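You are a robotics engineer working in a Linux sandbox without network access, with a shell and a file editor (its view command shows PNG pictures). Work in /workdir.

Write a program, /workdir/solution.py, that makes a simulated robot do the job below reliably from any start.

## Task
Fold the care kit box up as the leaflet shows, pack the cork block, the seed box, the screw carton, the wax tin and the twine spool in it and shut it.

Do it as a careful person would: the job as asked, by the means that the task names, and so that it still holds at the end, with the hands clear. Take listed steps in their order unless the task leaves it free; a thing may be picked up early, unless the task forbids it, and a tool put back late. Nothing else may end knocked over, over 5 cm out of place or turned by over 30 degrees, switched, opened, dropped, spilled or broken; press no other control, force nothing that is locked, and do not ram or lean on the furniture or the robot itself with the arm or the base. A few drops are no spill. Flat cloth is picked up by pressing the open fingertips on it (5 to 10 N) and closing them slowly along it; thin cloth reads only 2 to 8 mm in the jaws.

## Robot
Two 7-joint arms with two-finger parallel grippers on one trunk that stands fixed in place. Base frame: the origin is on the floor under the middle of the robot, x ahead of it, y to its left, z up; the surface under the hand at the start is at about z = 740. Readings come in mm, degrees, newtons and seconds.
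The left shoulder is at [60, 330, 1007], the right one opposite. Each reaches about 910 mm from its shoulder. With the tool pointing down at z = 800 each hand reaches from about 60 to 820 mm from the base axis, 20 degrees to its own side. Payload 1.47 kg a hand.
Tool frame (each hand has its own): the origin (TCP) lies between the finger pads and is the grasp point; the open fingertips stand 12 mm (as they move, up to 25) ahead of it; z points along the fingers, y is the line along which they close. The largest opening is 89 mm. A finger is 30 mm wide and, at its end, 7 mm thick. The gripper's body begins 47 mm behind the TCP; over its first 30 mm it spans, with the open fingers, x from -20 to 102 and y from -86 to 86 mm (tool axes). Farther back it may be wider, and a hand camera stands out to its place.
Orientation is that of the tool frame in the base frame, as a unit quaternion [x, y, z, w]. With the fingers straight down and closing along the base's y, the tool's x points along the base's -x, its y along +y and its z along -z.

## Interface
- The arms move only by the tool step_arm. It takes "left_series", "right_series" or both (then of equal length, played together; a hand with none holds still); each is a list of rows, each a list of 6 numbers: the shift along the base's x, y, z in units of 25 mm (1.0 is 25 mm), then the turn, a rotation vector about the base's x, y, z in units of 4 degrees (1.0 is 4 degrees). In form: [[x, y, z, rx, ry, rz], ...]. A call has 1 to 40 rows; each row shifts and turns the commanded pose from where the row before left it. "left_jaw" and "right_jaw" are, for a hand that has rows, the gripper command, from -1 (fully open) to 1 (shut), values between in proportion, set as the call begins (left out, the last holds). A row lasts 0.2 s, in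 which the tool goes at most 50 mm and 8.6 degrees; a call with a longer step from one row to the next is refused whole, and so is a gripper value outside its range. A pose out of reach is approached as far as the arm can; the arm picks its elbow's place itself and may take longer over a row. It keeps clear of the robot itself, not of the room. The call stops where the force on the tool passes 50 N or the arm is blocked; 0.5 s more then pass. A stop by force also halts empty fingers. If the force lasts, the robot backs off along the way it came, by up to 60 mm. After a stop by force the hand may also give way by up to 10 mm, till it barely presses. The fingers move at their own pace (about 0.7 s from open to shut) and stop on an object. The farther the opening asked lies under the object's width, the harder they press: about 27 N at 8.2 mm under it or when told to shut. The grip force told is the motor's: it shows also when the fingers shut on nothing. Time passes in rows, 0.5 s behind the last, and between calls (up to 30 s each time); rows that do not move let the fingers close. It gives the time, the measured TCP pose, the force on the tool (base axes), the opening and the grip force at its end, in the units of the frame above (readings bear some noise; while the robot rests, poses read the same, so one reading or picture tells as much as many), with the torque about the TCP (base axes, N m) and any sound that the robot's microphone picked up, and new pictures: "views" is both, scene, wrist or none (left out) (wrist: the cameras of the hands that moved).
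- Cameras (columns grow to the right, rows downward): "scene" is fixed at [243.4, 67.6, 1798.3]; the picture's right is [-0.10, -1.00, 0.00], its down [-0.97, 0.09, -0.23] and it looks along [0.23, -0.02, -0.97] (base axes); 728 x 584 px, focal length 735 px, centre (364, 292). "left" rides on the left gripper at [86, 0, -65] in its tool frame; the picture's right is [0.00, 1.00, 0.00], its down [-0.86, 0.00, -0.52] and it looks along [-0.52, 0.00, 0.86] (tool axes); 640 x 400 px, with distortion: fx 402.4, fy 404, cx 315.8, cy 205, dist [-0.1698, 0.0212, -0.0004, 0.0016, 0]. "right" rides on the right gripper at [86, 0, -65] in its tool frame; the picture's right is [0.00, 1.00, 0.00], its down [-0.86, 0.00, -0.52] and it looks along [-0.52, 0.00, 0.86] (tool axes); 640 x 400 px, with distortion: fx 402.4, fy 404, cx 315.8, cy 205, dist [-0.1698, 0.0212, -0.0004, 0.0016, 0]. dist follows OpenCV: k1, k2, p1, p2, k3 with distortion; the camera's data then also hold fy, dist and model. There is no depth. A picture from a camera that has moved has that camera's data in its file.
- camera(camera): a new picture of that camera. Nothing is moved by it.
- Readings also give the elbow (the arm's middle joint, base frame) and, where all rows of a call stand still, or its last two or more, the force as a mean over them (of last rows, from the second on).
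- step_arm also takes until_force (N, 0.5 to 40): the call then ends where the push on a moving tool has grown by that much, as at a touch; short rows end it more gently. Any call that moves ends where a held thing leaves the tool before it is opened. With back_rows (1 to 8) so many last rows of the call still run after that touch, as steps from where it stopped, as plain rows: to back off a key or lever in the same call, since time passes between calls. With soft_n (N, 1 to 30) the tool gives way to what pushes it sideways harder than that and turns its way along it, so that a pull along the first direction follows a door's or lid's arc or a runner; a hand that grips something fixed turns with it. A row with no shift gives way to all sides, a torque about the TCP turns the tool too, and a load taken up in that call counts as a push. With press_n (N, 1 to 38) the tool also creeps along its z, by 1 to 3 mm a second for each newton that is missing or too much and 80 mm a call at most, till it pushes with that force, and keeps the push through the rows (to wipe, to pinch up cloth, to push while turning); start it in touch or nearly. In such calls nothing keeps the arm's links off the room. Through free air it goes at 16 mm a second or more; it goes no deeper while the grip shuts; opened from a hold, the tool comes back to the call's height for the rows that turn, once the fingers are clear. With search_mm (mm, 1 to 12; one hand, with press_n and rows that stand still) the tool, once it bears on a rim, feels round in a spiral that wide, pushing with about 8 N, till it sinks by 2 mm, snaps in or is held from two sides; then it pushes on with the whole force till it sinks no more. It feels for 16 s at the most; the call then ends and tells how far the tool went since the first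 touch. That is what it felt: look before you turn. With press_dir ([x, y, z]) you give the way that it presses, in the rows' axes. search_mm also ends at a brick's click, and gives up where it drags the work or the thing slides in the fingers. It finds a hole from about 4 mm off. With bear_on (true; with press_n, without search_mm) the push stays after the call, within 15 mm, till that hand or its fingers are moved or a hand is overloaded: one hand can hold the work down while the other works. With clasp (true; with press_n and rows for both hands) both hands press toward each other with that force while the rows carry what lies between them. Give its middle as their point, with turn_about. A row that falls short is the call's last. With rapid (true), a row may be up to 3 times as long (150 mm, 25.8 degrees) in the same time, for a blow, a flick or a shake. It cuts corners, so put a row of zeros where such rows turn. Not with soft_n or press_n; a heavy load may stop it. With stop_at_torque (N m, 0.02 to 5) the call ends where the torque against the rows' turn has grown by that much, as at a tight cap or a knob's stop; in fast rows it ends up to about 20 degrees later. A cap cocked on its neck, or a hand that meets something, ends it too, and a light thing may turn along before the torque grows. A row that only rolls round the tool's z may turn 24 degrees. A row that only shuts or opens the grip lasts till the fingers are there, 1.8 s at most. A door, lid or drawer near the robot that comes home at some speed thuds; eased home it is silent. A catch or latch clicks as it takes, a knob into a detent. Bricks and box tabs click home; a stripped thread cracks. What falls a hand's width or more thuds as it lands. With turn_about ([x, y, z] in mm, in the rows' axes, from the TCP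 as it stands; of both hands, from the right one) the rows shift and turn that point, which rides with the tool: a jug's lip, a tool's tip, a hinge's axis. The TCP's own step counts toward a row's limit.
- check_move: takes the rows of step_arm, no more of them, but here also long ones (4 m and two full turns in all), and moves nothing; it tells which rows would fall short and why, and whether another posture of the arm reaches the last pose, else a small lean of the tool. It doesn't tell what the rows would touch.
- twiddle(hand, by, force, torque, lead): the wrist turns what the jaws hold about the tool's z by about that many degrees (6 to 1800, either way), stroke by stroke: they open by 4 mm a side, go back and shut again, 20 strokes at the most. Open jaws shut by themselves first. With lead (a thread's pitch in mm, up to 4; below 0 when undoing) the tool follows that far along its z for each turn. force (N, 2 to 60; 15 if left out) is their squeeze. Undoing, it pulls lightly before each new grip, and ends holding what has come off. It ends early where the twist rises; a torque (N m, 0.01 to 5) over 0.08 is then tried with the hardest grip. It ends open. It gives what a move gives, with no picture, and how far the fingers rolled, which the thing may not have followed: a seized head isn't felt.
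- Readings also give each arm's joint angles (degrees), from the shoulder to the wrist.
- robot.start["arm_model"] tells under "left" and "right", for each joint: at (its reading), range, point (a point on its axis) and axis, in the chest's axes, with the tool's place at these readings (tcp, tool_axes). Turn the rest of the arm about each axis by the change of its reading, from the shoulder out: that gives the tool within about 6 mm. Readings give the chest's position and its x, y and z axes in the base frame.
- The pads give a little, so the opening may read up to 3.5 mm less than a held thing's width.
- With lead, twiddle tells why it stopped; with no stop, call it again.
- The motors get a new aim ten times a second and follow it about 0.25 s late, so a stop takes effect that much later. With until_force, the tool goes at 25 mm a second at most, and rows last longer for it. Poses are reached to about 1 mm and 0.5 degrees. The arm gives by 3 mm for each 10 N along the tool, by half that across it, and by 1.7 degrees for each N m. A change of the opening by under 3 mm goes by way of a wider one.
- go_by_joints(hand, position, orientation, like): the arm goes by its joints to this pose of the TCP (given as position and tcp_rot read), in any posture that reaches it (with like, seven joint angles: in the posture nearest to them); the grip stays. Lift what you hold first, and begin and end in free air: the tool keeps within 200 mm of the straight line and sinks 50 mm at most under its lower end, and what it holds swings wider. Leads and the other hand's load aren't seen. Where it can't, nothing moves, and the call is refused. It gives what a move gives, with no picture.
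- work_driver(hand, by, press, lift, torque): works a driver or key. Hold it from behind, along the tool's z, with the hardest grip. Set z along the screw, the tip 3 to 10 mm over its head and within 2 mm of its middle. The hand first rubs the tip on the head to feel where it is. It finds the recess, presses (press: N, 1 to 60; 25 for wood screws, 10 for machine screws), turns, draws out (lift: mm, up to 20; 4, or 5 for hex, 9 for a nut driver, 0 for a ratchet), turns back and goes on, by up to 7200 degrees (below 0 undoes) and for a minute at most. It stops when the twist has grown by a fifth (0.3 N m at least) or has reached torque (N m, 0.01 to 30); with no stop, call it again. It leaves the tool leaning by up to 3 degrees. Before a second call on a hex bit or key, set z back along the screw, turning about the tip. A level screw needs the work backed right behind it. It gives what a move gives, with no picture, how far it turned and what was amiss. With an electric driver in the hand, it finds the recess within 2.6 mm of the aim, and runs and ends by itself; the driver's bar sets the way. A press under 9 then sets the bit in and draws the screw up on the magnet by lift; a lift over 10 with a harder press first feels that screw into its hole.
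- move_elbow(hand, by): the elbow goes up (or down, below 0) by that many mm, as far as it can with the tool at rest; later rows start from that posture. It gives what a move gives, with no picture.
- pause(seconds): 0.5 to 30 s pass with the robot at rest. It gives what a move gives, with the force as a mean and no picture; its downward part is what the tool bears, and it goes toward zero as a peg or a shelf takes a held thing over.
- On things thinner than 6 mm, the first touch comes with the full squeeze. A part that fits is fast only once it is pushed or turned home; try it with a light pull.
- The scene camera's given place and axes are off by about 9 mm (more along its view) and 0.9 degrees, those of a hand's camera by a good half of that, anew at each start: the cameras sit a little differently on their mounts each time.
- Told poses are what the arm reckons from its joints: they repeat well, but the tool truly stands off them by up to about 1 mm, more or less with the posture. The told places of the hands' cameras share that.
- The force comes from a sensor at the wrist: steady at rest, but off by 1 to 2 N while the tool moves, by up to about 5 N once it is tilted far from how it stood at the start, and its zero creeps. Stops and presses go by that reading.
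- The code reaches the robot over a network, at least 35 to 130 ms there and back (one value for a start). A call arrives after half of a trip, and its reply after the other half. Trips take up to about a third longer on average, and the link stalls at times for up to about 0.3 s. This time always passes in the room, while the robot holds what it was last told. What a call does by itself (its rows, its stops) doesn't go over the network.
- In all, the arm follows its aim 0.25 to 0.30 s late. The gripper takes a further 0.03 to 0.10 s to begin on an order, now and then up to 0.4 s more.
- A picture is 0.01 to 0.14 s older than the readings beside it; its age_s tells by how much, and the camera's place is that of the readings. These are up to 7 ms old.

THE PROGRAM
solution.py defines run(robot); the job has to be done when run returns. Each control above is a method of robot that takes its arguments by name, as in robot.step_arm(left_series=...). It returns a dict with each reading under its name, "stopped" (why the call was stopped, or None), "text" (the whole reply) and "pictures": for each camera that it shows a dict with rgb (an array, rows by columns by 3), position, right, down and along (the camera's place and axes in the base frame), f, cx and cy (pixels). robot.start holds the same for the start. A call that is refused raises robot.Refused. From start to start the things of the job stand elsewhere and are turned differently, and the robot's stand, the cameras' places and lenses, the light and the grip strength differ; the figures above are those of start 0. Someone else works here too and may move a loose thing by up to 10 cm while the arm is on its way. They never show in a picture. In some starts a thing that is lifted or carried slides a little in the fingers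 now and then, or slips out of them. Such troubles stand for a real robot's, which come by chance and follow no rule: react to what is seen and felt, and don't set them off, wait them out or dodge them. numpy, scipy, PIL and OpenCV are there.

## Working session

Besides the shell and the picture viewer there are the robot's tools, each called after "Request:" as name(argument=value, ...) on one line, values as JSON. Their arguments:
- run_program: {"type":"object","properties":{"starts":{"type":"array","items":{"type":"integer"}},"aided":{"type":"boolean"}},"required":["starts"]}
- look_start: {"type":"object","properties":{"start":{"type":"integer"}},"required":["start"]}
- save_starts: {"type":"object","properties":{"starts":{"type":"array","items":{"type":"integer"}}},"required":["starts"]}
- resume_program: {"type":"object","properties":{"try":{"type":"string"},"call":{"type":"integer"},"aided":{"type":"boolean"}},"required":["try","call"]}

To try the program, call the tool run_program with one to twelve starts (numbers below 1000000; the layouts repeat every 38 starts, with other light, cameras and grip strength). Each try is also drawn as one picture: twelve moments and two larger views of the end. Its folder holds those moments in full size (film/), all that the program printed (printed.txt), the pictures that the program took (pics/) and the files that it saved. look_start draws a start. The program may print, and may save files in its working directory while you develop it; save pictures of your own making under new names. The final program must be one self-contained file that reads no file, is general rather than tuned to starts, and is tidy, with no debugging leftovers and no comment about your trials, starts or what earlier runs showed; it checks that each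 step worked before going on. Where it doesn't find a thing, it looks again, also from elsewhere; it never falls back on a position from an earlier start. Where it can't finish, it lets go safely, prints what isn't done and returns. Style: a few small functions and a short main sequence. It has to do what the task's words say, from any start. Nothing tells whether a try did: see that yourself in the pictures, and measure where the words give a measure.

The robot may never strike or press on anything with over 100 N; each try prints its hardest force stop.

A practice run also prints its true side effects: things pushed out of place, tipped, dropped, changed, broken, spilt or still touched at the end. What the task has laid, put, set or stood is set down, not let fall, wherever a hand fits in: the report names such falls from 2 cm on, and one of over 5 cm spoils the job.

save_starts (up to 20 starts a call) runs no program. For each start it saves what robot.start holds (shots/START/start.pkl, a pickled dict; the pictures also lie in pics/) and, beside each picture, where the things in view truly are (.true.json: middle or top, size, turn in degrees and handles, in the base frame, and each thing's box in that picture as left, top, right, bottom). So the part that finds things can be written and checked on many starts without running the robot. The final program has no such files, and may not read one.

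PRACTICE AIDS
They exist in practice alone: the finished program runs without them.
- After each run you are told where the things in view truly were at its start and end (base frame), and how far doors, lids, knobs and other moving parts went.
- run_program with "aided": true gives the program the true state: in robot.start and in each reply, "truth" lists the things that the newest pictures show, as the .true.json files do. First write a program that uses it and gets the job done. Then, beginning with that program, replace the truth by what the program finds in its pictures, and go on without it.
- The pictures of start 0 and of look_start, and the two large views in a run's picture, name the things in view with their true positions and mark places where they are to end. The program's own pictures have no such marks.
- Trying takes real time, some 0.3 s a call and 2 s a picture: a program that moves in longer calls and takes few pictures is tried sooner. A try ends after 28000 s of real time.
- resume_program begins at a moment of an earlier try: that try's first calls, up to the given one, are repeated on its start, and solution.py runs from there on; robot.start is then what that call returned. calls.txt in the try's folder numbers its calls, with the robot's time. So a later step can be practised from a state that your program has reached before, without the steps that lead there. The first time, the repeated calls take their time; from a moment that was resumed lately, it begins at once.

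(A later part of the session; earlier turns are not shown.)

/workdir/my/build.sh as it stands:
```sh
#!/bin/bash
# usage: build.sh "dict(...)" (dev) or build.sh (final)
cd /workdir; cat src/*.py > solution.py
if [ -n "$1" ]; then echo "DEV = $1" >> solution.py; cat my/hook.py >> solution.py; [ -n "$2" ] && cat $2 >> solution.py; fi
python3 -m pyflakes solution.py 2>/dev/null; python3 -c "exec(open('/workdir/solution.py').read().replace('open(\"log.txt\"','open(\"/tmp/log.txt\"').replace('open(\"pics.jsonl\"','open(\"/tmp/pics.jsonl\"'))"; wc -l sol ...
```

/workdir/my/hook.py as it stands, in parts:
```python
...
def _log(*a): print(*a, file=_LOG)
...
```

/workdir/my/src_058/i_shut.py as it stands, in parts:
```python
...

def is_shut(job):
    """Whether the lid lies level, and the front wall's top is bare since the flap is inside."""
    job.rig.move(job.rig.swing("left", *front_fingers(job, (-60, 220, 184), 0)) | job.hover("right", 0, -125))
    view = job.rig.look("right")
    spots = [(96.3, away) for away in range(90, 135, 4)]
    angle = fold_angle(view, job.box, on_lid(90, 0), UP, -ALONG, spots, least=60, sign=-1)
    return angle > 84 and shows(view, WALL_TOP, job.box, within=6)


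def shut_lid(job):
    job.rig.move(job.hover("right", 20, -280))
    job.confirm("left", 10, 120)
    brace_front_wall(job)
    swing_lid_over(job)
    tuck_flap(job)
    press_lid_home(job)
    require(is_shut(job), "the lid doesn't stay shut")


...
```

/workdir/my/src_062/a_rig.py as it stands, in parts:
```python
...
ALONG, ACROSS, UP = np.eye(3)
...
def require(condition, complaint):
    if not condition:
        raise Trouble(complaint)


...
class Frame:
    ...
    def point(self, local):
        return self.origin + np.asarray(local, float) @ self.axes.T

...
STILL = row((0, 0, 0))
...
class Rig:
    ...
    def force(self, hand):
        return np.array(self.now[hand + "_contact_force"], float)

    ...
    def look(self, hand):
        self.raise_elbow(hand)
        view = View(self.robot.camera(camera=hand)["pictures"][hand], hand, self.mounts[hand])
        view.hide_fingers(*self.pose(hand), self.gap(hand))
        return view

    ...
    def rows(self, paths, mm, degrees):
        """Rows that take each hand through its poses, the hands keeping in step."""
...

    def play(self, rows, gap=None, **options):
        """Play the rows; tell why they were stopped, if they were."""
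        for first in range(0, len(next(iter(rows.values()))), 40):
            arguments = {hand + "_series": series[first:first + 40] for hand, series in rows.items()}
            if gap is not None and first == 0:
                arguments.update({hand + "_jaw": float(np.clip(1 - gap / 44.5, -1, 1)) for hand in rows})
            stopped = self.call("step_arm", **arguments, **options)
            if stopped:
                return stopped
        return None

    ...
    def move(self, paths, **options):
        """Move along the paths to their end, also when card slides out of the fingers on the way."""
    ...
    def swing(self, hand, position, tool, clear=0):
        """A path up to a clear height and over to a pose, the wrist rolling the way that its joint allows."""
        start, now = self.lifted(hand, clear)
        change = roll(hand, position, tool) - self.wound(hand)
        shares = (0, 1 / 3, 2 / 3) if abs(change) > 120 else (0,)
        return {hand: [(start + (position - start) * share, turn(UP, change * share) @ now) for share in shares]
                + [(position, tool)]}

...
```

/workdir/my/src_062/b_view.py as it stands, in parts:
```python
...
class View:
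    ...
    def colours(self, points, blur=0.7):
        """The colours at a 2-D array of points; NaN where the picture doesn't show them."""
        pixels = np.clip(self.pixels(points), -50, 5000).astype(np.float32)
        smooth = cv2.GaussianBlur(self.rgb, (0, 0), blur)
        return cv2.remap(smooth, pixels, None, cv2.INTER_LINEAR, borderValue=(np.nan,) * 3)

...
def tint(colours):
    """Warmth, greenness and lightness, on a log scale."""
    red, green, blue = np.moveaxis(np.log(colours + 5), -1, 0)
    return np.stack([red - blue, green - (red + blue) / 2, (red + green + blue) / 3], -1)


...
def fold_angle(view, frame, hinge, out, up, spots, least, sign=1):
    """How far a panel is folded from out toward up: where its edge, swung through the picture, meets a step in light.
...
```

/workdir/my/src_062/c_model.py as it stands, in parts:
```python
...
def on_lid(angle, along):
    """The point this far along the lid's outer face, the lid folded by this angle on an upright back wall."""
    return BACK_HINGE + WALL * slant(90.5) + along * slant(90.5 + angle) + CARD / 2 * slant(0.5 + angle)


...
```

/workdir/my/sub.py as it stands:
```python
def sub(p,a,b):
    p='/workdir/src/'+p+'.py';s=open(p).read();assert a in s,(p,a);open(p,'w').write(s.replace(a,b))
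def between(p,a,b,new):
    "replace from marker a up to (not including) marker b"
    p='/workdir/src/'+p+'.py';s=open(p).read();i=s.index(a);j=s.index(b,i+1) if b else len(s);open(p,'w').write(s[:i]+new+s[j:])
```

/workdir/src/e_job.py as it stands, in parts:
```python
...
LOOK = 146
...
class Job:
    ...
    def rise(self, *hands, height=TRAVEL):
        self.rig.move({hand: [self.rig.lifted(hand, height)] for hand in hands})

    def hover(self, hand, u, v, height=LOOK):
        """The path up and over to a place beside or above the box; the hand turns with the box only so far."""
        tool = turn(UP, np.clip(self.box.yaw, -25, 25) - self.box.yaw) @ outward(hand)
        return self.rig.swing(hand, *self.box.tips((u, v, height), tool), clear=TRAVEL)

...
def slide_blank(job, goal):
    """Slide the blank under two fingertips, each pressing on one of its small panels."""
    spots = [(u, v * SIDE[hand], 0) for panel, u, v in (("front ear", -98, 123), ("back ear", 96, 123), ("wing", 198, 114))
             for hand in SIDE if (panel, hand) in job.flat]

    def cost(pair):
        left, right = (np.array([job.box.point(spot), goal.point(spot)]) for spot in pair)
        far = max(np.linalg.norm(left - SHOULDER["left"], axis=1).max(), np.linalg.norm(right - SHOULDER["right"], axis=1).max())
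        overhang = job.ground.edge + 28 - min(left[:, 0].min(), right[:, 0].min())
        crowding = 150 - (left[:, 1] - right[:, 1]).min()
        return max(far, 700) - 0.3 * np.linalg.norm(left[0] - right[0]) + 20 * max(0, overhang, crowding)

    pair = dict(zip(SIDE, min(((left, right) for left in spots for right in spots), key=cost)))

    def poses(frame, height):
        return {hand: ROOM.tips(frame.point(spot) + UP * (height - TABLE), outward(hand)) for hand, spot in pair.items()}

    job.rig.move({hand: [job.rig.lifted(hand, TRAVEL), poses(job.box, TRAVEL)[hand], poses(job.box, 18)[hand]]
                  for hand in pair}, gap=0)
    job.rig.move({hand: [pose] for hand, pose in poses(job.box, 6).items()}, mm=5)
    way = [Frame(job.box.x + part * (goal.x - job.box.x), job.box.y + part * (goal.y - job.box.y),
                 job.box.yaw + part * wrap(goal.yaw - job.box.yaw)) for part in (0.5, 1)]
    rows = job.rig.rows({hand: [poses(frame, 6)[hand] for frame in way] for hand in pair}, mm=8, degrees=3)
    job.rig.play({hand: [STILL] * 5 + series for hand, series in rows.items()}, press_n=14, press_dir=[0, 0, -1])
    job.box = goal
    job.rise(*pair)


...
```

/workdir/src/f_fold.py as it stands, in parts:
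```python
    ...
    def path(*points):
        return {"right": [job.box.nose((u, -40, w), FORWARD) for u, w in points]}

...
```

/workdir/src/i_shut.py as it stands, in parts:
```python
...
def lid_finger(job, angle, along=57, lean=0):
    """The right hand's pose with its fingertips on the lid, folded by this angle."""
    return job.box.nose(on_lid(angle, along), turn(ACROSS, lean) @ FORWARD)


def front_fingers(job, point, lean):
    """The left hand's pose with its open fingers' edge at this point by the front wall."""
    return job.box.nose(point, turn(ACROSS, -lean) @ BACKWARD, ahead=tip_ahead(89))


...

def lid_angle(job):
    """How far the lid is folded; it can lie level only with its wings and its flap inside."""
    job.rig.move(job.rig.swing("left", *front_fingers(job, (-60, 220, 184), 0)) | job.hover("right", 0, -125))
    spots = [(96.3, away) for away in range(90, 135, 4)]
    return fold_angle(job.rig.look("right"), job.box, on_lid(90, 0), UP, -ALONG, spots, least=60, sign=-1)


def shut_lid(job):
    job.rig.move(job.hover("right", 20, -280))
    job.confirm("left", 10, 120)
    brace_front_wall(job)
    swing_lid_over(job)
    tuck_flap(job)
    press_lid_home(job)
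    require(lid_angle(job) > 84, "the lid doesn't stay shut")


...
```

```bash
cd /workdir; python3 - <<'E'
import sys; sys.path.insert(0,'my')
from sub import *
between('i_shut','def lid_angle(job):','def shut_lid(job):','''def is_shut(job):
    """Whether the lid hides the goods and lies level, as it can only with its wings and its flap inside."""
    job.rig.move(job.rig.swing("left", *front_fingers(job, (-60, 220, 184), 0)) | job.hover("right", 0, -125))
    view = job.rig.look("right")
    face = tint(view.colours(job.box.point([[(u, v, 45) for u in range(-45, 60, 3)] for v in range(-88, -40, 3)])))
    face = face[np.isfinite(face).all(-1)]
    is_plain = np.mean(np.abs(face - np.median(face, 0)).max(-1) < 0.15) > 0.6
    spots = [(96.3, away) for away in range(90, 135, 4)]
    return is_plain and fold_angle(view, job.box, on_lid(90, 0), UP, -ALONG, spots, least=60, sign=-1) > 84


''')
sub('i_shut','require(lid_angle(job) > 84, "the lid doesn\'t stay shut")','require(is_shut(job), "the lid doesn\'t stay shut")')
sub('a_rig','''    def play(self, rows, gap=None, **options):
        """Play the rows; tell why they were stopped, if they were."""
        for first in range(0, len(next(iter(rows.values()))), 40):
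            arguments = {hand + "_series": series[first:first + 40] for hand, series in rows.items()}''','''    def play(self, rows, gap=None, per_call=40, **options):
        """Play the rows; tell why they were stopped, if they were."""
        for first in range(0, len(next(iter(rows.values()))), per_call):
            arguments = {hand + "_series": series[first:first + per_call] for hand, series in rows.items()}''')
sub('e_job','''    job.rig.play({hand: [STILL] * 5 + series for hand, series in rows.items()}, press_n=14, press_dir=[0, 0, -1])''','''    job.rig.play({hand: [STILL] * 6 + series for hand, series in rows.items()},
                 per_call=3, press_n=14, press_dir=[0, 0, -1])''')
sub('e_job','"""Slide the blank under two fingertips, each pressing on one of its small panels."""','"""Slide the blank under two fingertips that press on its small panels, in short strokes so that the push stays even."""')
E
cat > my/x_lid.py <<'E'


# dev: the first shutting goes wrong
_DONE = set()
_plh, _tuck = press_lid_home, tuck_flap
def _kind(job): return int(abs(job.rig.robot.start["right_position"][0]) * 10) % 2
def press_lid_home(job):
    if _DONE: return _plh(job)
    _DONE.add(1); _log("DROPPED lid lid early -> ")
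    job.rise("left", "right", height=LOOK)
def tuck_flap(job):
    if _DONE or _kind(job): return _tuck(job)
    _DONE.add(1); _log("DROPPED lid lid notuck -> ")
    rig = job.rig
    rig.move({"right": [lid_finger(job, 76, lean=8)]}, mm=2)
    rig.move({"right": [lid_finger(job, 83, lean=6)]}, mm=3)
    require(rig.force("right")[2] < 12, "the flap doesn't go in")
E
my/build.sh "dict(tries=8)" my/x_lid.py; cp -r src my/src_067
```

```text
1601 solution.py
```

Request:
run_program(starts=[92,55,43,1,13,20,26,27], aided=true)

```text
start 92: the program ran to its end; ended at 1196 s after 695 calls; force stops 3, the hardest at 50 N; side effects: none; picture: runs/067_start92/film.png
truly, at the start (base frame, mm): care kit box middle [529.0, -213.0, 742.0], turned -180.0 degrees; cork block middle [573.0, 140.0, 763.0], turned 165.0 degrees; care kit box inside top [529.0, -215.0, 743.0], turned -180.0 degrees; seed box middle [591.0, 40.0, 762.0], turned 166.0 degrees; screw carton middle [501.0, 71.0, 765.0], turned 157.0 degrees; wax tin middle [646.0, 211.0, 763.0], turned 162.0 degrees; twine spool middle [555.0, 240.0, 767.0], turned 162.0 degrees; care kit box right side middle [406.0, -214.0, 742.0], turned to 0.0 degrees (shut 90.0, open 0.0); goods board middle [574.0, 142.0, 746.0], turned 162.0 degrees; care kit box right front ear middle [406.0, -116.0, 742.0], turned to -0.0 degrees (shut 90.0, open 0.0); care kit box right back ear middle [407.0, -309.0, 741.0], turned to 0.0 degrees (shut 90.0, open 0.0); care kit box front wall middle [529.0, -117.0, 742.0], turned to -0.0 degrees (shut 90.0, open 0.0); care kit box back wall middle [530.0, -309.0, 742.0], turned to 0.3 degrees (shut 90.0, open 0.0); care kit box wall top middle [529.0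, -92.0, 742.0], turned to 0.0 degrees (shut 90.0, open 0.0); care kit box inner wall middle [529.0, -68.0, 742.0], turned to 0.0 degrees (shut 90.0, open 0.0); care kit box right lid wing middle [417.0, -403.0, 743.0], turned to -0.0 degrees (shut 90.0, open 0.0)
truly, at the end (base frame, mm): care kit box middle [472.0, -184.0, 741.0], turned -90.0 degrees; cork block middle [451.0, -241.0, 754.0], turned 180.0 degrees; care kit box inside top [473.0, -184.0, 743.0], turned -90.0 degrees; seed box middle [451.0, -184.0, 753.0], turned -180.0 degrees; screw carton middle [447.0, -126.0, 756.0], turned 0.0 degrees; wax tin middle [510.0, -195.0, 754.0], turned 122.0 degrees; twine spool middle [555.0, 240.0, 767.0], turned 162.0 degrees; purple t-shirt middle [515.0, -574.0, 765.0], its own corners (two of the hem, then the upper outer ends) [[426.0, -529.0, 742.0], [543.0, -647.0, 742.0], [562.0, -625.0, 756.0], [509.0, -462.0, 749.0]], the middle of its top edge [623.0, -639.0, 748.0], 22% lying open; care kit box left side middle [472.0, -82.0, 763.0], turned to 88.8 degrees (shut 90.0, open 0.0); care kit box left front ear middle [401.0, -109.0, 764.0], turned to 89.5 degrees (shut 90.0, open 0.0); care kit box right side middle [472.0, -286.0, 763.0], turned to 88.8 degrees (shut 90.0, open 0.0); care kit box right lid wing middle [616.0, -281.0, 832.0], turned to 88.5 degrees (shut 90.0, open 0.0); care kit box right back ear middle [545.0, -261.0, 763.0], turned to 84.2 degrees (shut 90.0, open 0.0); care kit box wall top middle [401.0, -184.0, 785.0], turned to 84.1 degrees (shut 90.0, open 0.0); care kit box left back ear middle [545.0, -106.0, 763.0], turned to 84.8 degrees (shut 90.0, open 0.0); goods board middle [574.0, 142.0, 746.0], turned 162.0 degrees
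truly, parts that move: care kit box right side turns from 90 (shut) to 0 (open) degrees: 0 at the start, 0 to 143.8 on the way, 88.8 at the end; care kit box right front ear turns from 90 (shut) to 0 (open) degrees: -0 at the start, -21.6 to 148.7 on the way, 89.5 at the end; care kit box right back ear turns from 90 (shut) to 0 (open) degrees: 0 at the start, -21.6 to 151.3 on the way, 84.2 at the end; care kit box front wall turns from 90 (shut) to 0 (open) degrees: -0 at the start, -0.1 to 90.5 on the way, 89.3 at the end; care kit box back wall turns from 90 (shut) to 0 (open) degrees: 0.3 at the start, -0.2 to 40.5 on the way, 39.4 at the end; care kit box wall top turns from 90 (shut) to 0 (open) degrees: 0 at the start, 0 to 129.3 on the way, 84.1 at the end; care kit box inner wall turns from 90 (shut) to 0 (open) degrees: 0 at the start, 0 to 108.8 on the way, 94.9 at the end; care kit box right lid wing turns from 90 (shut) to 0 (open) degrees: -0 at the start, -0.3 to 152.7 on the way, 88.5 at the end
Stopped: the twine spool is not in the hand. Not done: packing the twine spool; shutting the lid.

start 55: the program ran to its end; ended at 1000 s after 459 calls; force stops 7, the hardest at 54 N; side effects: kit lid is still touched; picture: runs/067_start55/film.png
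truly, at the start (base frame, mm): care kit box middle [418.0, -76.0, 741.0], turned -123.0 degrees; cork block middle [460.0, 306.0, 763.0], turned -156.0 degrees; care kit box inside top [420.0, -77.0, 743.0], turned -123.0 degrees; seed box middle [537.0, 238.0, 762.0], turned -155.0 degrees; screw carton middle [446.0, 206.0, 765.0], turned -164.0 degrees; wax tin middle [473.0, 407.0, 763.0], turned -159.0 degrees; twine spool middle [384.0, 373.0, 767.0], turned -159.0 degrees; care kit box back wall middle [498.0, -129.0, 741.0], turned to -0.0 degrees (shut 90.0, open 0.0); care kit box left side middle [486.0, 27.0, 741.0], turned to 0.0 degrees (shut 90.0, open 0.0); care kit box left back ear middle [565.0, -26.0, 741.0], turned to 0.0 degrees (shut 90.0, open 0.0); care kit box front wall middle [338.0, -24.0, 741.0], turned to -0.0 degrees (shut 90.0, open 0.0); care kit box wall top middle [317.0, -10.0, 741.0], turned to -0.0 degrees (shut 90.0, open 0.0); care kit box left front ear middle [404.0, 80.0, 741.0], turned to -0.0 degrees (shut 90.0, open 0.0); care kit box right side middle [351.0, -179.0, 741.0], turned to 0.0 degrees (shut 90.0, open 0.0); care kit box lid middle [574.0, -178.0, 741.0], turned to 0.0 degrees (shut 90.0, open 0.0); care kit box right back ear middle [431.0, -231.0, 741.0], turned to 0.0 degrees (shut 90.0, open 0.0)
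truly, at the end (base frame, mm): care kit box middle [467.0, -147.0, 741.0], turned -94.0 degrees; cork block middle [438.0, -200.0, 754.0], turned 170.0 degrees; care kit box inside top [468.0, -147.0, 743.0], turned -94.0 degrees; seed box middle [453.0, -149.0, 753.0], turned -180.0 degrees; screw carton middle [455.0, -92.0, 756.0], turned 175.0 degrees; wax tin middle [513.0, -164.0, 754.0], turned 127.0 degrees; twine spool middle [512.0, -97.0, 758.0], turned 139.0 degrees; care kit box lid flap middle [486.0, -149.0, 905.0], turned to 62.5 degrees (shut 90.0, open 0.0); care kit box lid middle [533.0, -152.0, 842.0], turned to 54.4 degrees (shut 90.0, open 0.0); care kit box left lid wing middle [525.0, -51.0, 837.0], turned to 76.8 degrees (shut 90.0, open 0.0); care kit box wall top middle [396.0, -142.0, 785.0], turned to 86.2 degrees (shut 90.0, open 0.0); care kit box right lid wing middle [510.0, -251.0, 837.0], turned to 77.5 degrees (shut 90.0, open 0.0); care kit box front wall middle [393.0, -142.0, 763.0], turned to 89.3 degrees (shut 90.0, open 0.0); care kit box inner wall middle [400.0, -142.0, 764.0], turned to 92.9 degrees (shut 90.0, open 0.0); care kit box back wall middle [551.0, -154.0, 760.0], turned to 60.6 degrees (shut 90.0, open 0.0); care kit box left back ear middle [544.0, -75.0, 763.0], turned to 86.8 degrees (shut 90.0, open 0.0)
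truly, parts that move: care kit box back wall turns from 90 (shut) to 0 (open) degrees: -0 at the start, -0.2 to 90.6 on the way, 60.6 at the end; care kit box left side turns from 90 (shut) to 0 (open) degrees: 0 at the start, -0.1 to 143.2 on the way, 88.8 at the end; care kit box left back ear turns from 90 (shut) to 0 (open) degrees: 0 at the start, -19.9 to 150.3 on the way, 86.8 at the end; care kit box front wall turns from 90 (shut) to 0 (open) degrees: -0 at the start, -0 to 90.6 on the way, 89.3 at the end; care kit box wall top turns from 90 (shut) to 0 (open) degrees: -0 at the start, -0 to 129 on the way, 86.2 at the end; care kit box left front ear turns from 90 (shut) to 0 (open) degrees: -0 at the start, -19.9 to 148.5 on the way, 89.5 at the end; care kit box right side turns from 90 (shut) to 0 (open) degrees: 0 at the start, 0 to 144.8 on the way, 88.8 at the end; care kit box lid turns from 90 (shut) to 0 (open) degrees: 0 at the start, -0.2 to 86 on the way, 54.4 at the end
Stopped: stopped in row 31 (right hand): the force on the tool passed its limit at 54 N (the readings are from after the stop); the commanded pose is now the measured one. Not done: shutting the lid.

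start 43: the program ran to its end; ended at 716 s after 404 calls; force stops 0; side effects: none; picture: runs/067_start43/film.png
truly, at the start (base frame, mm): care kit box middle [447.0, -149.0, 741.0], turned -103.0 degrees; cork block middle [489.0, 184.0, 763.0], turned 35.0 degrees; care kit box inside top [449.0, -150.0, 743.0], turned -103.0 degrees; seed box middle [401.0, 234.0, 762.0], turned 36.0 degrees; screw carton middle [483.0, 284.0, 765.0], turned 27.0 degrees; wax tin middle [497.0, 82.0, 763.0], turned 32.0 degrees; twine spool middle [578.0, 133.0, 767.0], turned 32.0 degrees; care kit box front wall middle [354.0, -127.0, 741.0], turned to -0.0 degrees (shut 90.0, open 0.0); care kit box wall top middle [330.0, -122.0, 741.0], turned to -0.0 degrees (shut 90.0, open 0.0); goods board middle [490.0, 182.0, 746.0], turned 32.0 degrees; care kit box inner wall middle [306.0, -116.0, 741.0], turned to -0.0 degrees (shut 90.0, open 0.0); care kit box left front ear middle [380.0, -7.0, 741.0], turned to 0.0 degrees (shut 90.0, open 0.0); care kit box left side middle [476.0, -29.0, 741.0], turned to 0.0 degrees (shut 90.0, open 0.0); care kit box right front ear middle [324.0, -247.0, 741.0], turned to -0.0 degrees (shut 90.0, open 0.0); care kit box back wall middle [541.0, -171.0, 741.0], turned to -0.0 degrees (shut 90.0, open 0.0); care kit box right side middle [419.0, -269.0, 741.0], turned to 0.0 degrees (shut 90.0, open 0.0)
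truly, at the end (base frame, mm): care kit box middle [469.0, -152.0, 741.0], turned -90.0 degrees; care kit box inside top [470.0, -152.0, 743.0], turned -90.0 degrees; care kit box right lid wing middle [473.0, -249.0, 767.0], turned to 87.9 degrees (shut 90.0, open 0.0); care kit box right side middle [468.0, -254.0, 763.0], turned to 89.3 degrees (shut 90.0, open 0.0); care kit box lid middle [476.0, -152.0, 783.0], turned to 93.8 degrees (shut 90.0, open 0.0); care kit box wall top middle [397.0, -152.0, 785.0], turned to 85.7 degrees (shut 90.0, open 0.0); care kit box lid flap middle [406.0, -152.0, 765.0], turned to 85.7 degrees (shut 90.0, open 0.0); care kit box inner wall middle [401.0, -152.0, 764.0], turned to 93.3 degrees (shut 90.0, open 0.0); care kit box front wall middle [394.0, -152.0, 763.0], turned to 89.3 degrees (shut 90.0, open 0.0); care kit box back wall middle [544.0, -152.0, 763.0], turned to 87.1 degrees (shut 90.0, open 0.0); care kit box left side middle [469.0, -50.0, 763.0], turned to 89.3 degrees (shut 90.0, open 0.0); care kit box left lid wing middle [474.0, -54.0, 767.0], turned to 87.4 degrees (shut 90.0, open 0.0); goods board middle [490.0, 182.0, 746.0], turned 32.0 degrees; purple t-shirt middle [465.0, -576.0, 766.0], its own corners (two of the hem, then the upper outer ends) [[377.0, -529.0, 742.0], [493.0, -647.0, 742.0], [512.0, -625.0, 756.0], [443.0, -502.0, 741.0]], the middle of its top edge [572.0, -640.0, 748.0], 20% lying open; care kit leaflet middle [800.0, 141.0, 873.0], turned -96.0 degrees; folded purple t-shirt middle [761.0, -583.0, 771.0], turned -89.0 degrees
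truly, parts that move: care kit box front wall turns from 90 (shut) to 0 (open) degrees: -0 at the start, -0 to 90.4 on the way, 89.3 at the end; care kit box wall top turns from 90 (shut) to 0 (open) degrees: -0 at the start, -0 to 128.8 on the way, 85.7 at the end; care kit box inner wall turns from 90 (shut) to 0 (open) degrees: -0 at the start, -0 to 108.4 on the way, 93.3 at the end; care kit box left front ear turns from 90 (shut) to 0 (open) degrees: 0 at the start, -18.9 to 145.5 on the way, 89.5 at the end; care kit box left side turns from 90 (shut) to 0 (open) degrees: 0 at the start, -0.1 to 142.8 on the way, 89.3 at the end; care kit box right front ear turns from 90 (shut) to 0 (open) degrees: -0 at the start, -23.4 to 148.9 on the way, 89.5 at the end; care kit box back wall turns from 90 (shut) to 0 (open) degrees: -0 at the start, -0.5 to 90.6 on the way, 87.1 at the end; care kit box right side turns from 90 (shut) to 0 (open) degrees: 0 at the start, 0 to 144.4 on the way, 89.3 at the end
The box is folded, packed and shut.

start 1: the program ran to its end; ended at 953 s after 451 calls; force stops 4, the hardest at 51 N; side effects: none; picture: runs/067_start1/film.png
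truly, at the start (base frame, mm): care kit box middle [579.0, -211.0, 741.0], turned -83.0 degrees; cork block middle [547.0, 215.0, 763.0], turned 16.0 degrees; care kit box inside top [581.0, -210.0, 743.0], turned -83.0 degrees; seed box middle [480.0, 292.0, 762.0], turned 17.0 degrees; screw carton middle [574.0, 312.0, 765.0], turned 8.0 degrees; wax tin middle [521.0, 117.0, 763.0], turned 13.0 degrees; twine spool middle [614.0, 138.0, 767.0], turned 13.0 degrees; goods board middle [548.0, 213.0, 746.0], turned 13.0 degrees; care kit box left front ear middle [467.0, -100.0, 741.0], turned to -0.0 degrees (shut 90.0, open 0.0); care kit box inner wall middle [435.0, -228.0, 741.0], turned to 0.0 degrees (shut 90.0, open 0.0); care kit box wall top middle [459.0, -225.0, 741.0], turned to -0.0 degrees (shut 90.0, open 0.0); care kit box front wall middle [484.0, -222.0, 741.0], turned to -0.0 degrees (shut 90.0, open 0.0); care kit leaflet middle [821.0, 191.0, 873.0], turned -99.0 degrees; care kit box left side middle [564.0, -88.0, 741.0], turned to 0.0 degrees (shut 90.0, open 0.0); care kit box right front ear middle [496.0, -344.0, 741.0], turned to -0.0 degrees (shut 90.0, open 0.0); care kit box left back ear middle [659.0, -77.0, 741.0], turned to 0.0 degrees (shut 90.0, open 0.0)
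truly, at the end (base frame, mm): care kit box middle [463.0, -145.0, 741.0], turned -96.0 degrees; cork block middle [434.0, -198.0, 754.0], turned -6.0 degrees; care kit box inside top [464.0, -145.0, 743.0], turned -96.0 degrees; seed box middle [442.0, -142.0, 753.0], turned -6.0 degrees; screw carton middle [444.0, -85.0, 756.0], turned -6.0 degrees; wax tin middle [501.0, -161.0, 754.0], turned -22.0 degrees; twine spool middle [493.0, -89.0, 758.0], turned -26.0 degrees; care kit box right lid wing middle [457.0, -242.0, 765.0], turned to 87.8 degrees (shut 90.0, open 0.0); care kit box right side middle [452.0, -245.0, 763.0], turned to 91.7 degrees (shut 90.0, open 0.0); care kit box right back ear middle [525.0, -228.0, 762.0], turned to 89.4 degrees (shut 90.0, open 0.0); care kit box lid middle [470.0, -145.0, 781.0], turned to 95.5 degrees (shut 90.0, open 0.0); care kit box wall top middle [392.0, -137.0, 785.0], turned to 87.1 degrees (shut 90.0, open 0.0); care kit box inner wall middle [396.0, -138.0, 764.0], turned to 92.0 degrees (shut 90.0, open 0.0); care kit box lid flap middle [400.0, -138.0, 761.0], turned to 84.0 degrees (shut 90.0, open 0.0); care kit box front wall middle [389.0, -137.0, 763.0], turned to 89.3 degrees (shut 90.0, open 0.0); care kit box back wall middle [537.0, -152.0, 763.0], turned to 87.2 degrees (shut 90.0, open 0.0)
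truly, parts that move: care kit box left front ear turns from 90 (shut) to 0 (open) degrees: -0 at the start, -25 to 148.5 on the way, 89.6 at the end; care kit box inner wall turns from 90 (shut) to 0 (open) degrees: 0 at the start, 0 to 108.1 on the way, 92 at the end; care kit box wall top turns from 90 (shut) to 0 (open) degrees: -0 at the start, -0 to 130.5 on the way, 87.1 at the end; care kit box front wall turns from 90 (shut) to 0 (open) degrees: -0 at the start, -0 to 90.5 on the way, 89.3 at the end; care kit box left side turns from 90 (shut) to 0 (open) degrees: 0 at the start, -0.1 to 145 on the way, 91.8 at the end; care kit box right front ear turns from 90 (shut) to 0 (open) degrees: -0 at the start, -21 to 148.8 on the way, 89.5 at the end; care kit box left back ear turns from 90 (shut) to 0 (open) degrees: 0 at the start, -25 to 151.3 on the way, 89.4 at the end; care kit box right side turns from 90 (shut) to 0 (open) degrees: 0 at the start, 0 to 143.6 on the way, 91.7 at the end
The box is folded, packed and shut.

start 13: the program ran to its end; ended at 840 s after 443 calls; force stops 0; side effects: none; picture: runs/067_start13/film.png
truly, at the start (base frame, mm): care kit box middle [586.0, -117.0, 741.0], turned -65.0 degrees; cork block middle [585.0, 235.0, 763.0], turned 165.0 degrees; care kit box inside top [587.0, -117.0, 743.0], turned -65.0 degrees; seed box middle [602.0, 135.0, 762.0], turned 166.0 degrees; screw carton middle [512.0, 166.0, 765.0], turned 157.0 degrees; wax tin middle [658.0, 306.0, 763.0], turned 162.0 degrees; twine spool middle [567.0, 336.0, 767.0], turned 162.0 degrees; care kit box left front ear middle [445.0, -47.0, 741.0], turned to 0.0 degrees (shut 90.0, open 0.0); care kit box inner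 wall middle [454.0, -179.0, 741.0], turned to -0.0 degrees (shut 90.0, open 0.0); care kit box wall top middle [476.0, -169.0, 741.0], turned to -0.0 degrees (shut 90.0, open 0.0); care kit box left side middle [533.0, -6.0, 741.0], turned to 0.0 degrees (shut 90.0, open 0.0); care kit box front wall middle [499.0, -158.0, 741.0], turned to -0.0 degrees (shut 90.0, open 0.0); goods board middle [585.0, 237.0, 746.0], turned 162.0 degrees; care kit box left back ear middle [620.0, 34.0, 741.0], turned to 0.0 degrees (shut 90.0, open 0.0); care kit box right front ear middle [549.0, -270.0, 741.0], turned to -0.0 degrees (shut 90.0, open 0.0); care kit box back wall middle [672.0, -77.0, 741.0], turned to -0.0 degrees (shut 90.0, open 0.0)
truly, at the end (base frame, mm): care kit box middle [484.0, -146.0, 741.0], turned -94.0 degrees; cork block middle [455.0, -200.0, 754.0], turned 176.0 degrees; care kit box inside top [485.0, -146.0, 743.0], turned -94.0 degrees; seed box middle [459.0, -142.0, 753.0], turned 176.0 degrees; screw carton middle [464.0, -86.0, 756.0], turned -4.0 degrees; wax tin middle [520.0, -159.0, 754.0], turned 109.0 degrees; twine spool middle [523.0, -94.0, 758.0], turned 98.0 degrees; care kit box right lid wing middle [482.0, -243.0, 766.0], turned to 88.3 degrees (shut 90.0, open 0.0); care kit box right side middle [477.0, -247.0, 763.0], turned to 89.4 degrees (shut 90.0, open 0.0); care kit box lid middle [491.0, -146.0, 783.0], turned to 94.3 degrees (shut 90.0, open 0.0); care kit box right back ear middle [549.0, -227.0, 763.0], turned to 89.3 degrees (shut 90.0, open 0.0); care kit box wall top middle [413.0, -141.0, 785.0], turned to 85.4 degrees (shut 90.0, open 0.0); care kit box lid flap middle [421.0, -141.0, 764.0], turned to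 85.3 degrees (shut 90.0, open 0.0); care kit box inner wall middle [416.0, -141.0, 764.0], turned to 93.6 degrees (shut 90.0, open 0.0); care kit box front wall middle [409.0, -141.0, 763.0], turned to 89.3 degrees (shut 90.0, open 0.0); care kit box back wall middle [559.0, -151.0, 763.0], turned to 87.1 degrees (shut 90.0, open 0.0)
truly, parts that move: care kit box left front ear turns from 90 (shut) to 0 (open) degrees: 0 at the start, -20.5 to 148.4 on the way, 89.5 at the end; care kit box inner wall turns from 90 (shut) to 0 (open) degrees: -0 at the start, -0 to 108.1 on the way, 93.6 at the end; care kit box wall top turns from 90 (shut) to 0 (open) degrees: -0 at the start, -0 to 130.3 on the way, 85.4 at the end; care kit box left side turns from 90 (shut) to 0 (open) degrees: 0 at the start, -0.1 to 143.4 on the way, 88.8 at the end; care kit box front wall turns from 90 (shut) to 0 (open) degrees: -0 at the start, -0.1 to 90.5 on the way, 89.3 at the end; care kit box left back ear turns from 90 (shut) to 0 (open) degrees: 0 at the start, -20.5 to 154.2 on the way, 89.3 at the end; care kit box right front ear turns from 90 (shut) to 0 (open) degrees: -0 at the start, -24.4 to 145.9 on the way, 89.5 at the end; care kit box back wall turns from 90 (shut) to 0 (open) degrees: -0 at the start, -0.2 to 90.6 on the way, 87.1 at the end
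The box is folded, packed and shut.

start 20: the program ran to its end; ended at 800 s after 426 calls; force stops 0; side effects: none; picture: runs/067_start20/film.png
truly, at the start (base frame, mm): care kit box middle [581.0, -106.0, 741.0], turned -96.0 degrees; cork block middle [493.0, 251.0, 763.0], turned 122.0 degrees; care kit box inside top [582.0, -106.0, 743.0], turned -96.0 degrees; seed box middle [438.0, 165.0, 762.0], turned 123.0 degrees; screw carton middle [393.0, 250.0, 765.0], turned 114.0 degrees; wax tin middle [595.0, 253.0, 763.0], turned 119.0 degrees; twine spool middle [549.0, 337.0, 767.0], turned 119.0 degrees; care kit box left front ear middle [497.0, 27.0, 741.0], turned to -0.0 degrees (shut 90.0, open 0.0); goods board middle [495.0, 252.0, 746.0], turned 119.0 degrees; care kit box front wall middle [485.0, -95.0, 741.0], turned to -0.0 degrees (shut 90.0, open 0.0); care kit box wall top middle [461.0, -93.0, 741.0], turned to -0.0 degrees (shut 90.0, open 0.0); care kit box left side middle [594.0, 17.0, 741.0], turned to 0.0 degrees (shut 90.0, open 0.0); care kit box inner wall middle [436.0, -90.0, 741.0], turned to 0.0 degrees (shut 90.0, open 0.0); care kit box left back ear middle [688.0, 6.0, 741.0], turned to 0.0 degrees (shut 90.0, open 0.0); care kit box back wall middle [676.0, -116.0, 741.0], turned to -0.0 degrees (shut 90.0, open 0.0); care kit box right front ear middle [470.0, -217.0, 741.0], turned to -0.0 degrees (shut 90.0, open 0.0)
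truly, at the end (base frame, mm): care kit box middle [466.0, -145.0, 741.0], turned -93.0 degrees; cork block middle [440.0, -201.0, 754.0], turned -3.0 degrees; care kit box inside top [468.0, -145.0, 743.0], turned -93.0 degrees; seed box middle [446.0, -144.0, 753.0], turned -2.0 degrees; screw carton middle [445.0, -86.0, 756.0], turned -3.0 degrees; wax tin middle [506.0, -160.0, 754.0], turned 69.0 degrees; twine spool middle [506.0, -92.0, 758.0], turned 54.0 degrees; care kit box right lid wing middle [466.0, -243.0, 765.0], turned to 87.8 degrees (shut 90.0, open 0.0); care kit box right side middle [461.0, -246.0, 763.0], turned to 91.6 degrees (shut 90.0, open 0.0); care kit box lid middle [473.0, -145.0, 781.0], turned to 95.5 degrees (shut 90.0, open 0.0); care kit box right back ear middle [533.0, -225.0, 762.0], turned to 89.4 degrees (shut 90.0, open 0.0); care kit box wall top middle [395.0, -141.0, 785.0], turned to 85.1 degrees (shut 90.0, open 0.0); care kit box inner wall middle [399.0, -142.0, 764.0], turned to 93.9 degrees (shut 90.0, open 0.0); care kit box lid flap middle [403.0, -142.0, 761.0], turned to 84.0 degrees (shut 90.0, open 0.0); care kit box back wall middle [541.0, -148.0, 763.0], turned to 87.2 degrees (shut 90.0, open 0.0); care kit box front wall middle [392.0, -141.0, 763.0], turned to 89.3 degrees (shut 90.0, open 0.0)
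truly, parts that move: care kit box left front ear turns from 90 (shut) to 0 (open) degrees: -0 at the start, -24.2 to 148.2 on the way, 89.6 at the end; care kit box front wall turns from 90 (shut) to 0 (open) degrees: -0 at the start, -0 to 90.5 on the way, 89.3 at the end; care kit box wall top turns from 90 (shut) to 0 (open) degrees: -0 at the start, -0 to 128.6 on the way, 85.1 at the end; care kit box left side turns from 90 (shut) to 0 (open) degrees: 0 at the start, -0.1 to 144.7 on the way, 88.8 at the end; care kit box inner wall turns from 90 (shut) to 0 (open) degrees: 0 at the start, 0 to 109.4 on the way, 93.9 at the end; care kit box left back ear turns from 90 (shut) to 0 (open) degrees: 0 at the start, -24.2 to 150.5 on the way, 89.4 at the end; care kit box back wall turns from 90 (shut) to 0 (open) degrees: -0 at the start, -0.2 to 90.6 on the way, 87.2 at the end; care kit box right front ear turns from 90 (shut) to 0 (open) degrees: -0 at the start, -20.1 to 150.9 on the way, 89.6 at the end
The box is folded, packed and shut.

start 26: the program ran to its end; ended at 666 s after 373 calls; force stops 0; side effects: none; picture: runs/067_start26/film.png
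truly, at the start (base frame, mm): care kit box middle [569.0, -243.0, 741.0], turned -96.0 degrees; cork block middle [560.0, 116.0, 763.0], turned 178.0 degrees; care kit box inside top [571.0, -243.0, 743.0], turned -96.0 degrees; seed box middle [600.0, 22.0, 762.0], turned 179.0 degrees; screw carton middle [504.0, 32.0, 765.0], turned 170.0 degrees; wax tin middle [616.0, 201.0, 763.0], turned 175.0 degrees; twine spool middle [520.0, 210.0, 767.0], turned 175.0 degrees; goods board middle [560.0, 118.0, 746.0], turned 175.0 degrees; care kit box inner wall middle [425.0, -229.0, 741.0], turned to 0.0 degrees (shut 90.0, open 0.0); care kit box wall top middle [449.0, -231.0, 741.0], turned to -0.0 degrees (shut 90.0, open 0.0); care kit box front wall middle [474.0, -234.0, 741.0], turned to -0.0 degrees (shut 90.0, open 0.0); care kit box left front ear middle [484.0, -111.0, 741.0], turned to -0.0 degrees (shut 90.0, open 0.0); care kit box right front ear middle [460.0, -356.0, 741.0], turned to -0.0 degrees (shut 90.0, open 0.0); care kit box left side middle [581.0, -120.0, 741.0], turned to 0.0 degrees (shut 90.0, open 0.0); care kit box right side middle [557.0, -366.0, 741.0], turned to 0.0 degrees (shut 90.0, open 0.0); care kit box back wall middle [665.0, -252.0, 741.0], turned to -0.0 degrees (shut 90.0, open 0.0)
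truly, at the end (base frame, mm): care kit box middle [470.0, -197.0, 741.0], turned -90.0 degrees; cork block middle [445.0, -253.0, 754.0], turned 179.0 degrees; care kit box inside top [472.0, -197.0, 743.0], turned -90.0 degrees; seed box middle [448.0, -195.0, 753.0], turned 180.0 degrees; screw carton middle [447.0, -137.0, 756.0], turned -180.0 degrees; wax tin middle [509.0, -208.0, 754.0], turned 135.0 degrees; twine spool middle [511.0, -141.0, 758.0], turned 135.0 degrees; care kit box right lid wing middle [471.0, -295.0, 772.0], turned to 87.4 degrees (shut 90.0, open 0.0); care kit box right side middle [469.0, -299.0, 763.0], turned to 88.8 degrees (shut 90.0, open 0.0); care kit box right back ear middle [540.0, -275.0, 763.0], turned to 89.8 degrees (shut 90.0, open 0.0); care kit box lid middle [475.0, -197.0, 788.0], turned to 86.9 degrees (shut 90.0, open 0.0); care kit box wall top middle [399.0, -197.0, 785.0], turned to 84.9 degrees (shut 90.0, open 0.0); care kit box lid flap middle [406.0, -197.0, 774.0], turned to 92.7 degrees (shut 90.0, open 0.0); care kit box inner wall middle [403.0, -197.0, 764.0], turned to 94.2 degrees (shut 90.0, open 0.0); care kit box back wall middle [544.0, -198.0, 763.0], turned to 90.3 degrees (shut 90.0, open 0.0); care kit box front wall middle [396.0, -197.0, 763.0], turned to 89.3 degrees (shut 90.0, open 0.0)
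truly, parts that move: care kit box inner wall turns from 90 (shut) to 0 (open) degrees: 0 at the start, 0 to 108.3 on the way, 94.2 at the end; care kit box wall top turns from 90 (shut) to 0 (open) degrees: -0 at the start, -0 to 128.9 on the way, 84.9 at the end; care kit box front wall turns from 90 (shut) to 0 (open) degrees: -0 at the start, -0 to 90.4 on the way, 89.3 at the end; care kit box left front ear turns from 90 (shut) to 0 (open) degrees: -0 at the start, -22.8 to 149.6 on the way, 89.5 at the end; care kit box right front ear turns from 90 (shut) to 0 (open) degrees: -0 at the start, -20.1 to 147.4 on the way, 89.5 at the end; care kit box left side turns from 90 (shut) to 0 (open) degrees: 0 at the start, -0.2 to 144.2 on the way, 88.8 at the end; care kit box right side turns from 90 (shut) to 0 (open) degrees: 0 at the start, 0 to 143.3 on the way, 88.8 at the end; care kit box back wall turns from 90 (shut) to 0 (open) degrees: -0 at the start, -0.2 to 90.6 on the way, 90.3 at the end
The box is folded, packed and shut.

start 27: the program ran to its end; ended at 977 s after 450 calls; force stops 1, the hardest at 54 N; side effects: kit lid is still touched; picture: runs/067_start27/film.png
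truly, at the start (base frame, mm): care kit box middle [566.0, -110.0, 741.0], turned -113.0 degrees; cork block middle [601.0, 216.0, 763.0], turned 106.0 degrees; care kit box inside top [568.0, -111.0, 743.0], turned -113.0 degrees; seed box middle [524.0, 149.0, 762.0], turned 107.0 degrees; screw carton middle [504.0, 243.0, 765.0], turned 98.0 degrees; wax tin middle [699.0, 189.0, 763.0], turned 103.0 degrees; twine spool middle [678.0, 283.0, 767.0], turned 103.0 degrees; care kit box front wall middle [478.0, -73.0, 741.0], turned to -0.0 degrees (shut 90.0, open 0.0); care kit box wall top middle [455.0, -63.0, 741.0], turned to -0.0 degrees (shut 90.0, open 0.0); care kit box inner wall middle [432.0, -54.0, 741.0], turned to -0.0 degrees (shut 90.0, open 0.0); care kit box right front ear middle [428.0, -186.0, 741.0], turned to -0.0 degrees (shut 90.0, open 0.0); care kit box right side middle [519.0, -224.0, 741.0], turned to 0.0 degrees (shut 90.0, open 0.0); care kit box left front ear middle [523.0, 41.0, 741.0], turned to -0.0 degrees (shut 90.0, open 0.0); care kit box left side middle [613.0, 4.0, 741.0], turned to 0.0 degrees (shut 90.0, open 0.0); care kit box back wall middle [654.0, -147.0, 741.0], turned to -0.0 degrees (shut 90.0, open 0.0); care kit box right back ear middle [606.0, -260.0, 741.0], turned to 0.0 degrees (shut 90.0, open 0.0)
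truly, at the end (base frame, mm): care kit box middle [488.0, -141.0, 741.0], turned -93.0 degrees; cork block middle [464.0, -197.0, 754.0], turned -3.0 degrees; care kit box inside top [489.0, -141.0, 743.0], turned -93.0 degrees; seed box middle [467.0, -140.0, 753.0], turned -4.0 degrees; screw carton middle [474.0, -82.0, 756.0], turned -3.0 degrees; wax tin middle [528.0, -154.0, 754.0], turned 62.0 degrees; twine spool middle [518.0, -87.0, 758.0], turned 56.0 degrees; care kit box lid flap middle [505.0, -142.0, 904.0], turned to 59.1 degrees (shut 90.0, open 0.0); care kit box lid middle [553.0, -145.0, 841.0], turned to 56.5 degrees (shut 90.0, open 0.0); care kit box right lid wing middle [532.0, -242.0, 836.0], turned to 87.1 degrees (shut 90.0, open 0.0); care kit box left lid wing middle [542.0, -46.0, 836.0], turned to 87.1 degrees (shut 90.0, open 0.0); care kit box wall top middle [417.0, -138.0, 784.0], turned to 91.1 degrees (shut 90.0, open 0.0); care kit box front wall middle [413.0, -138.0, 763.0], turned to 89.3 degrees (shut 90.0, open 0.0); care kit box inner wall middle [421.0, -138.0, 763.0], turned to 88.0 degrees (shut 90.0, open 0.0); care kit box back wall middle [573.0, -146.0, 760.0], turned to 59.7 degrees (shut 90.0, open 0.0); care kit box right back ear middle [555.0, -222.0, 763.0], turned to 87.9 degrees (shut 90.0, open 0.0)
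truly, parts that move: care kit box front wall turns from 90 (shut) to 0 (open) degrees: -0 at the start, -0.1 to 90.6 on the way, 89.3 at the end; care kit box wall top turns from 90 (shut) to 0 (open) degrees: -0 at the start, -0 to 129.6 on the way, 91.1 at the end; care kit box inner wall turns from 90 (shut) to 0 (open) degrees: -0 at the start, -0 to 108.9 on the way, 88 at the end; care kit box right front ear turns from 90 (shut) to 0 (open) degrees: -0 at the start, -21.4 to 148.1 on the way, 89.6 at the end; care kit box right side turns from 90 (shut) to 0 (open) degrees: 0 at the start, 0 to 143.7 on the way, 90.7 at the end; care kit box left front ear turns from 90 (shut) to 0 (open) degrees: -0 at the start, -21.7 to 148.6 on the way, 89.6 at the end; care kit box left side turns from 90 (shut) to 0 (open) degrees: 0 at the start, -0.1 to 143.8 on the way, 90.5 at the end; care kit box back wall turns from 90 (shut) to 0 (open) degrees: -0 at the start, -0.2 to 90.6 on the way, 59.7 at the end
Stopped: stopped in row 31 (right hand): the arm was blocked; the commanded pose is now the measured one. Not done: shutting the lid.
```

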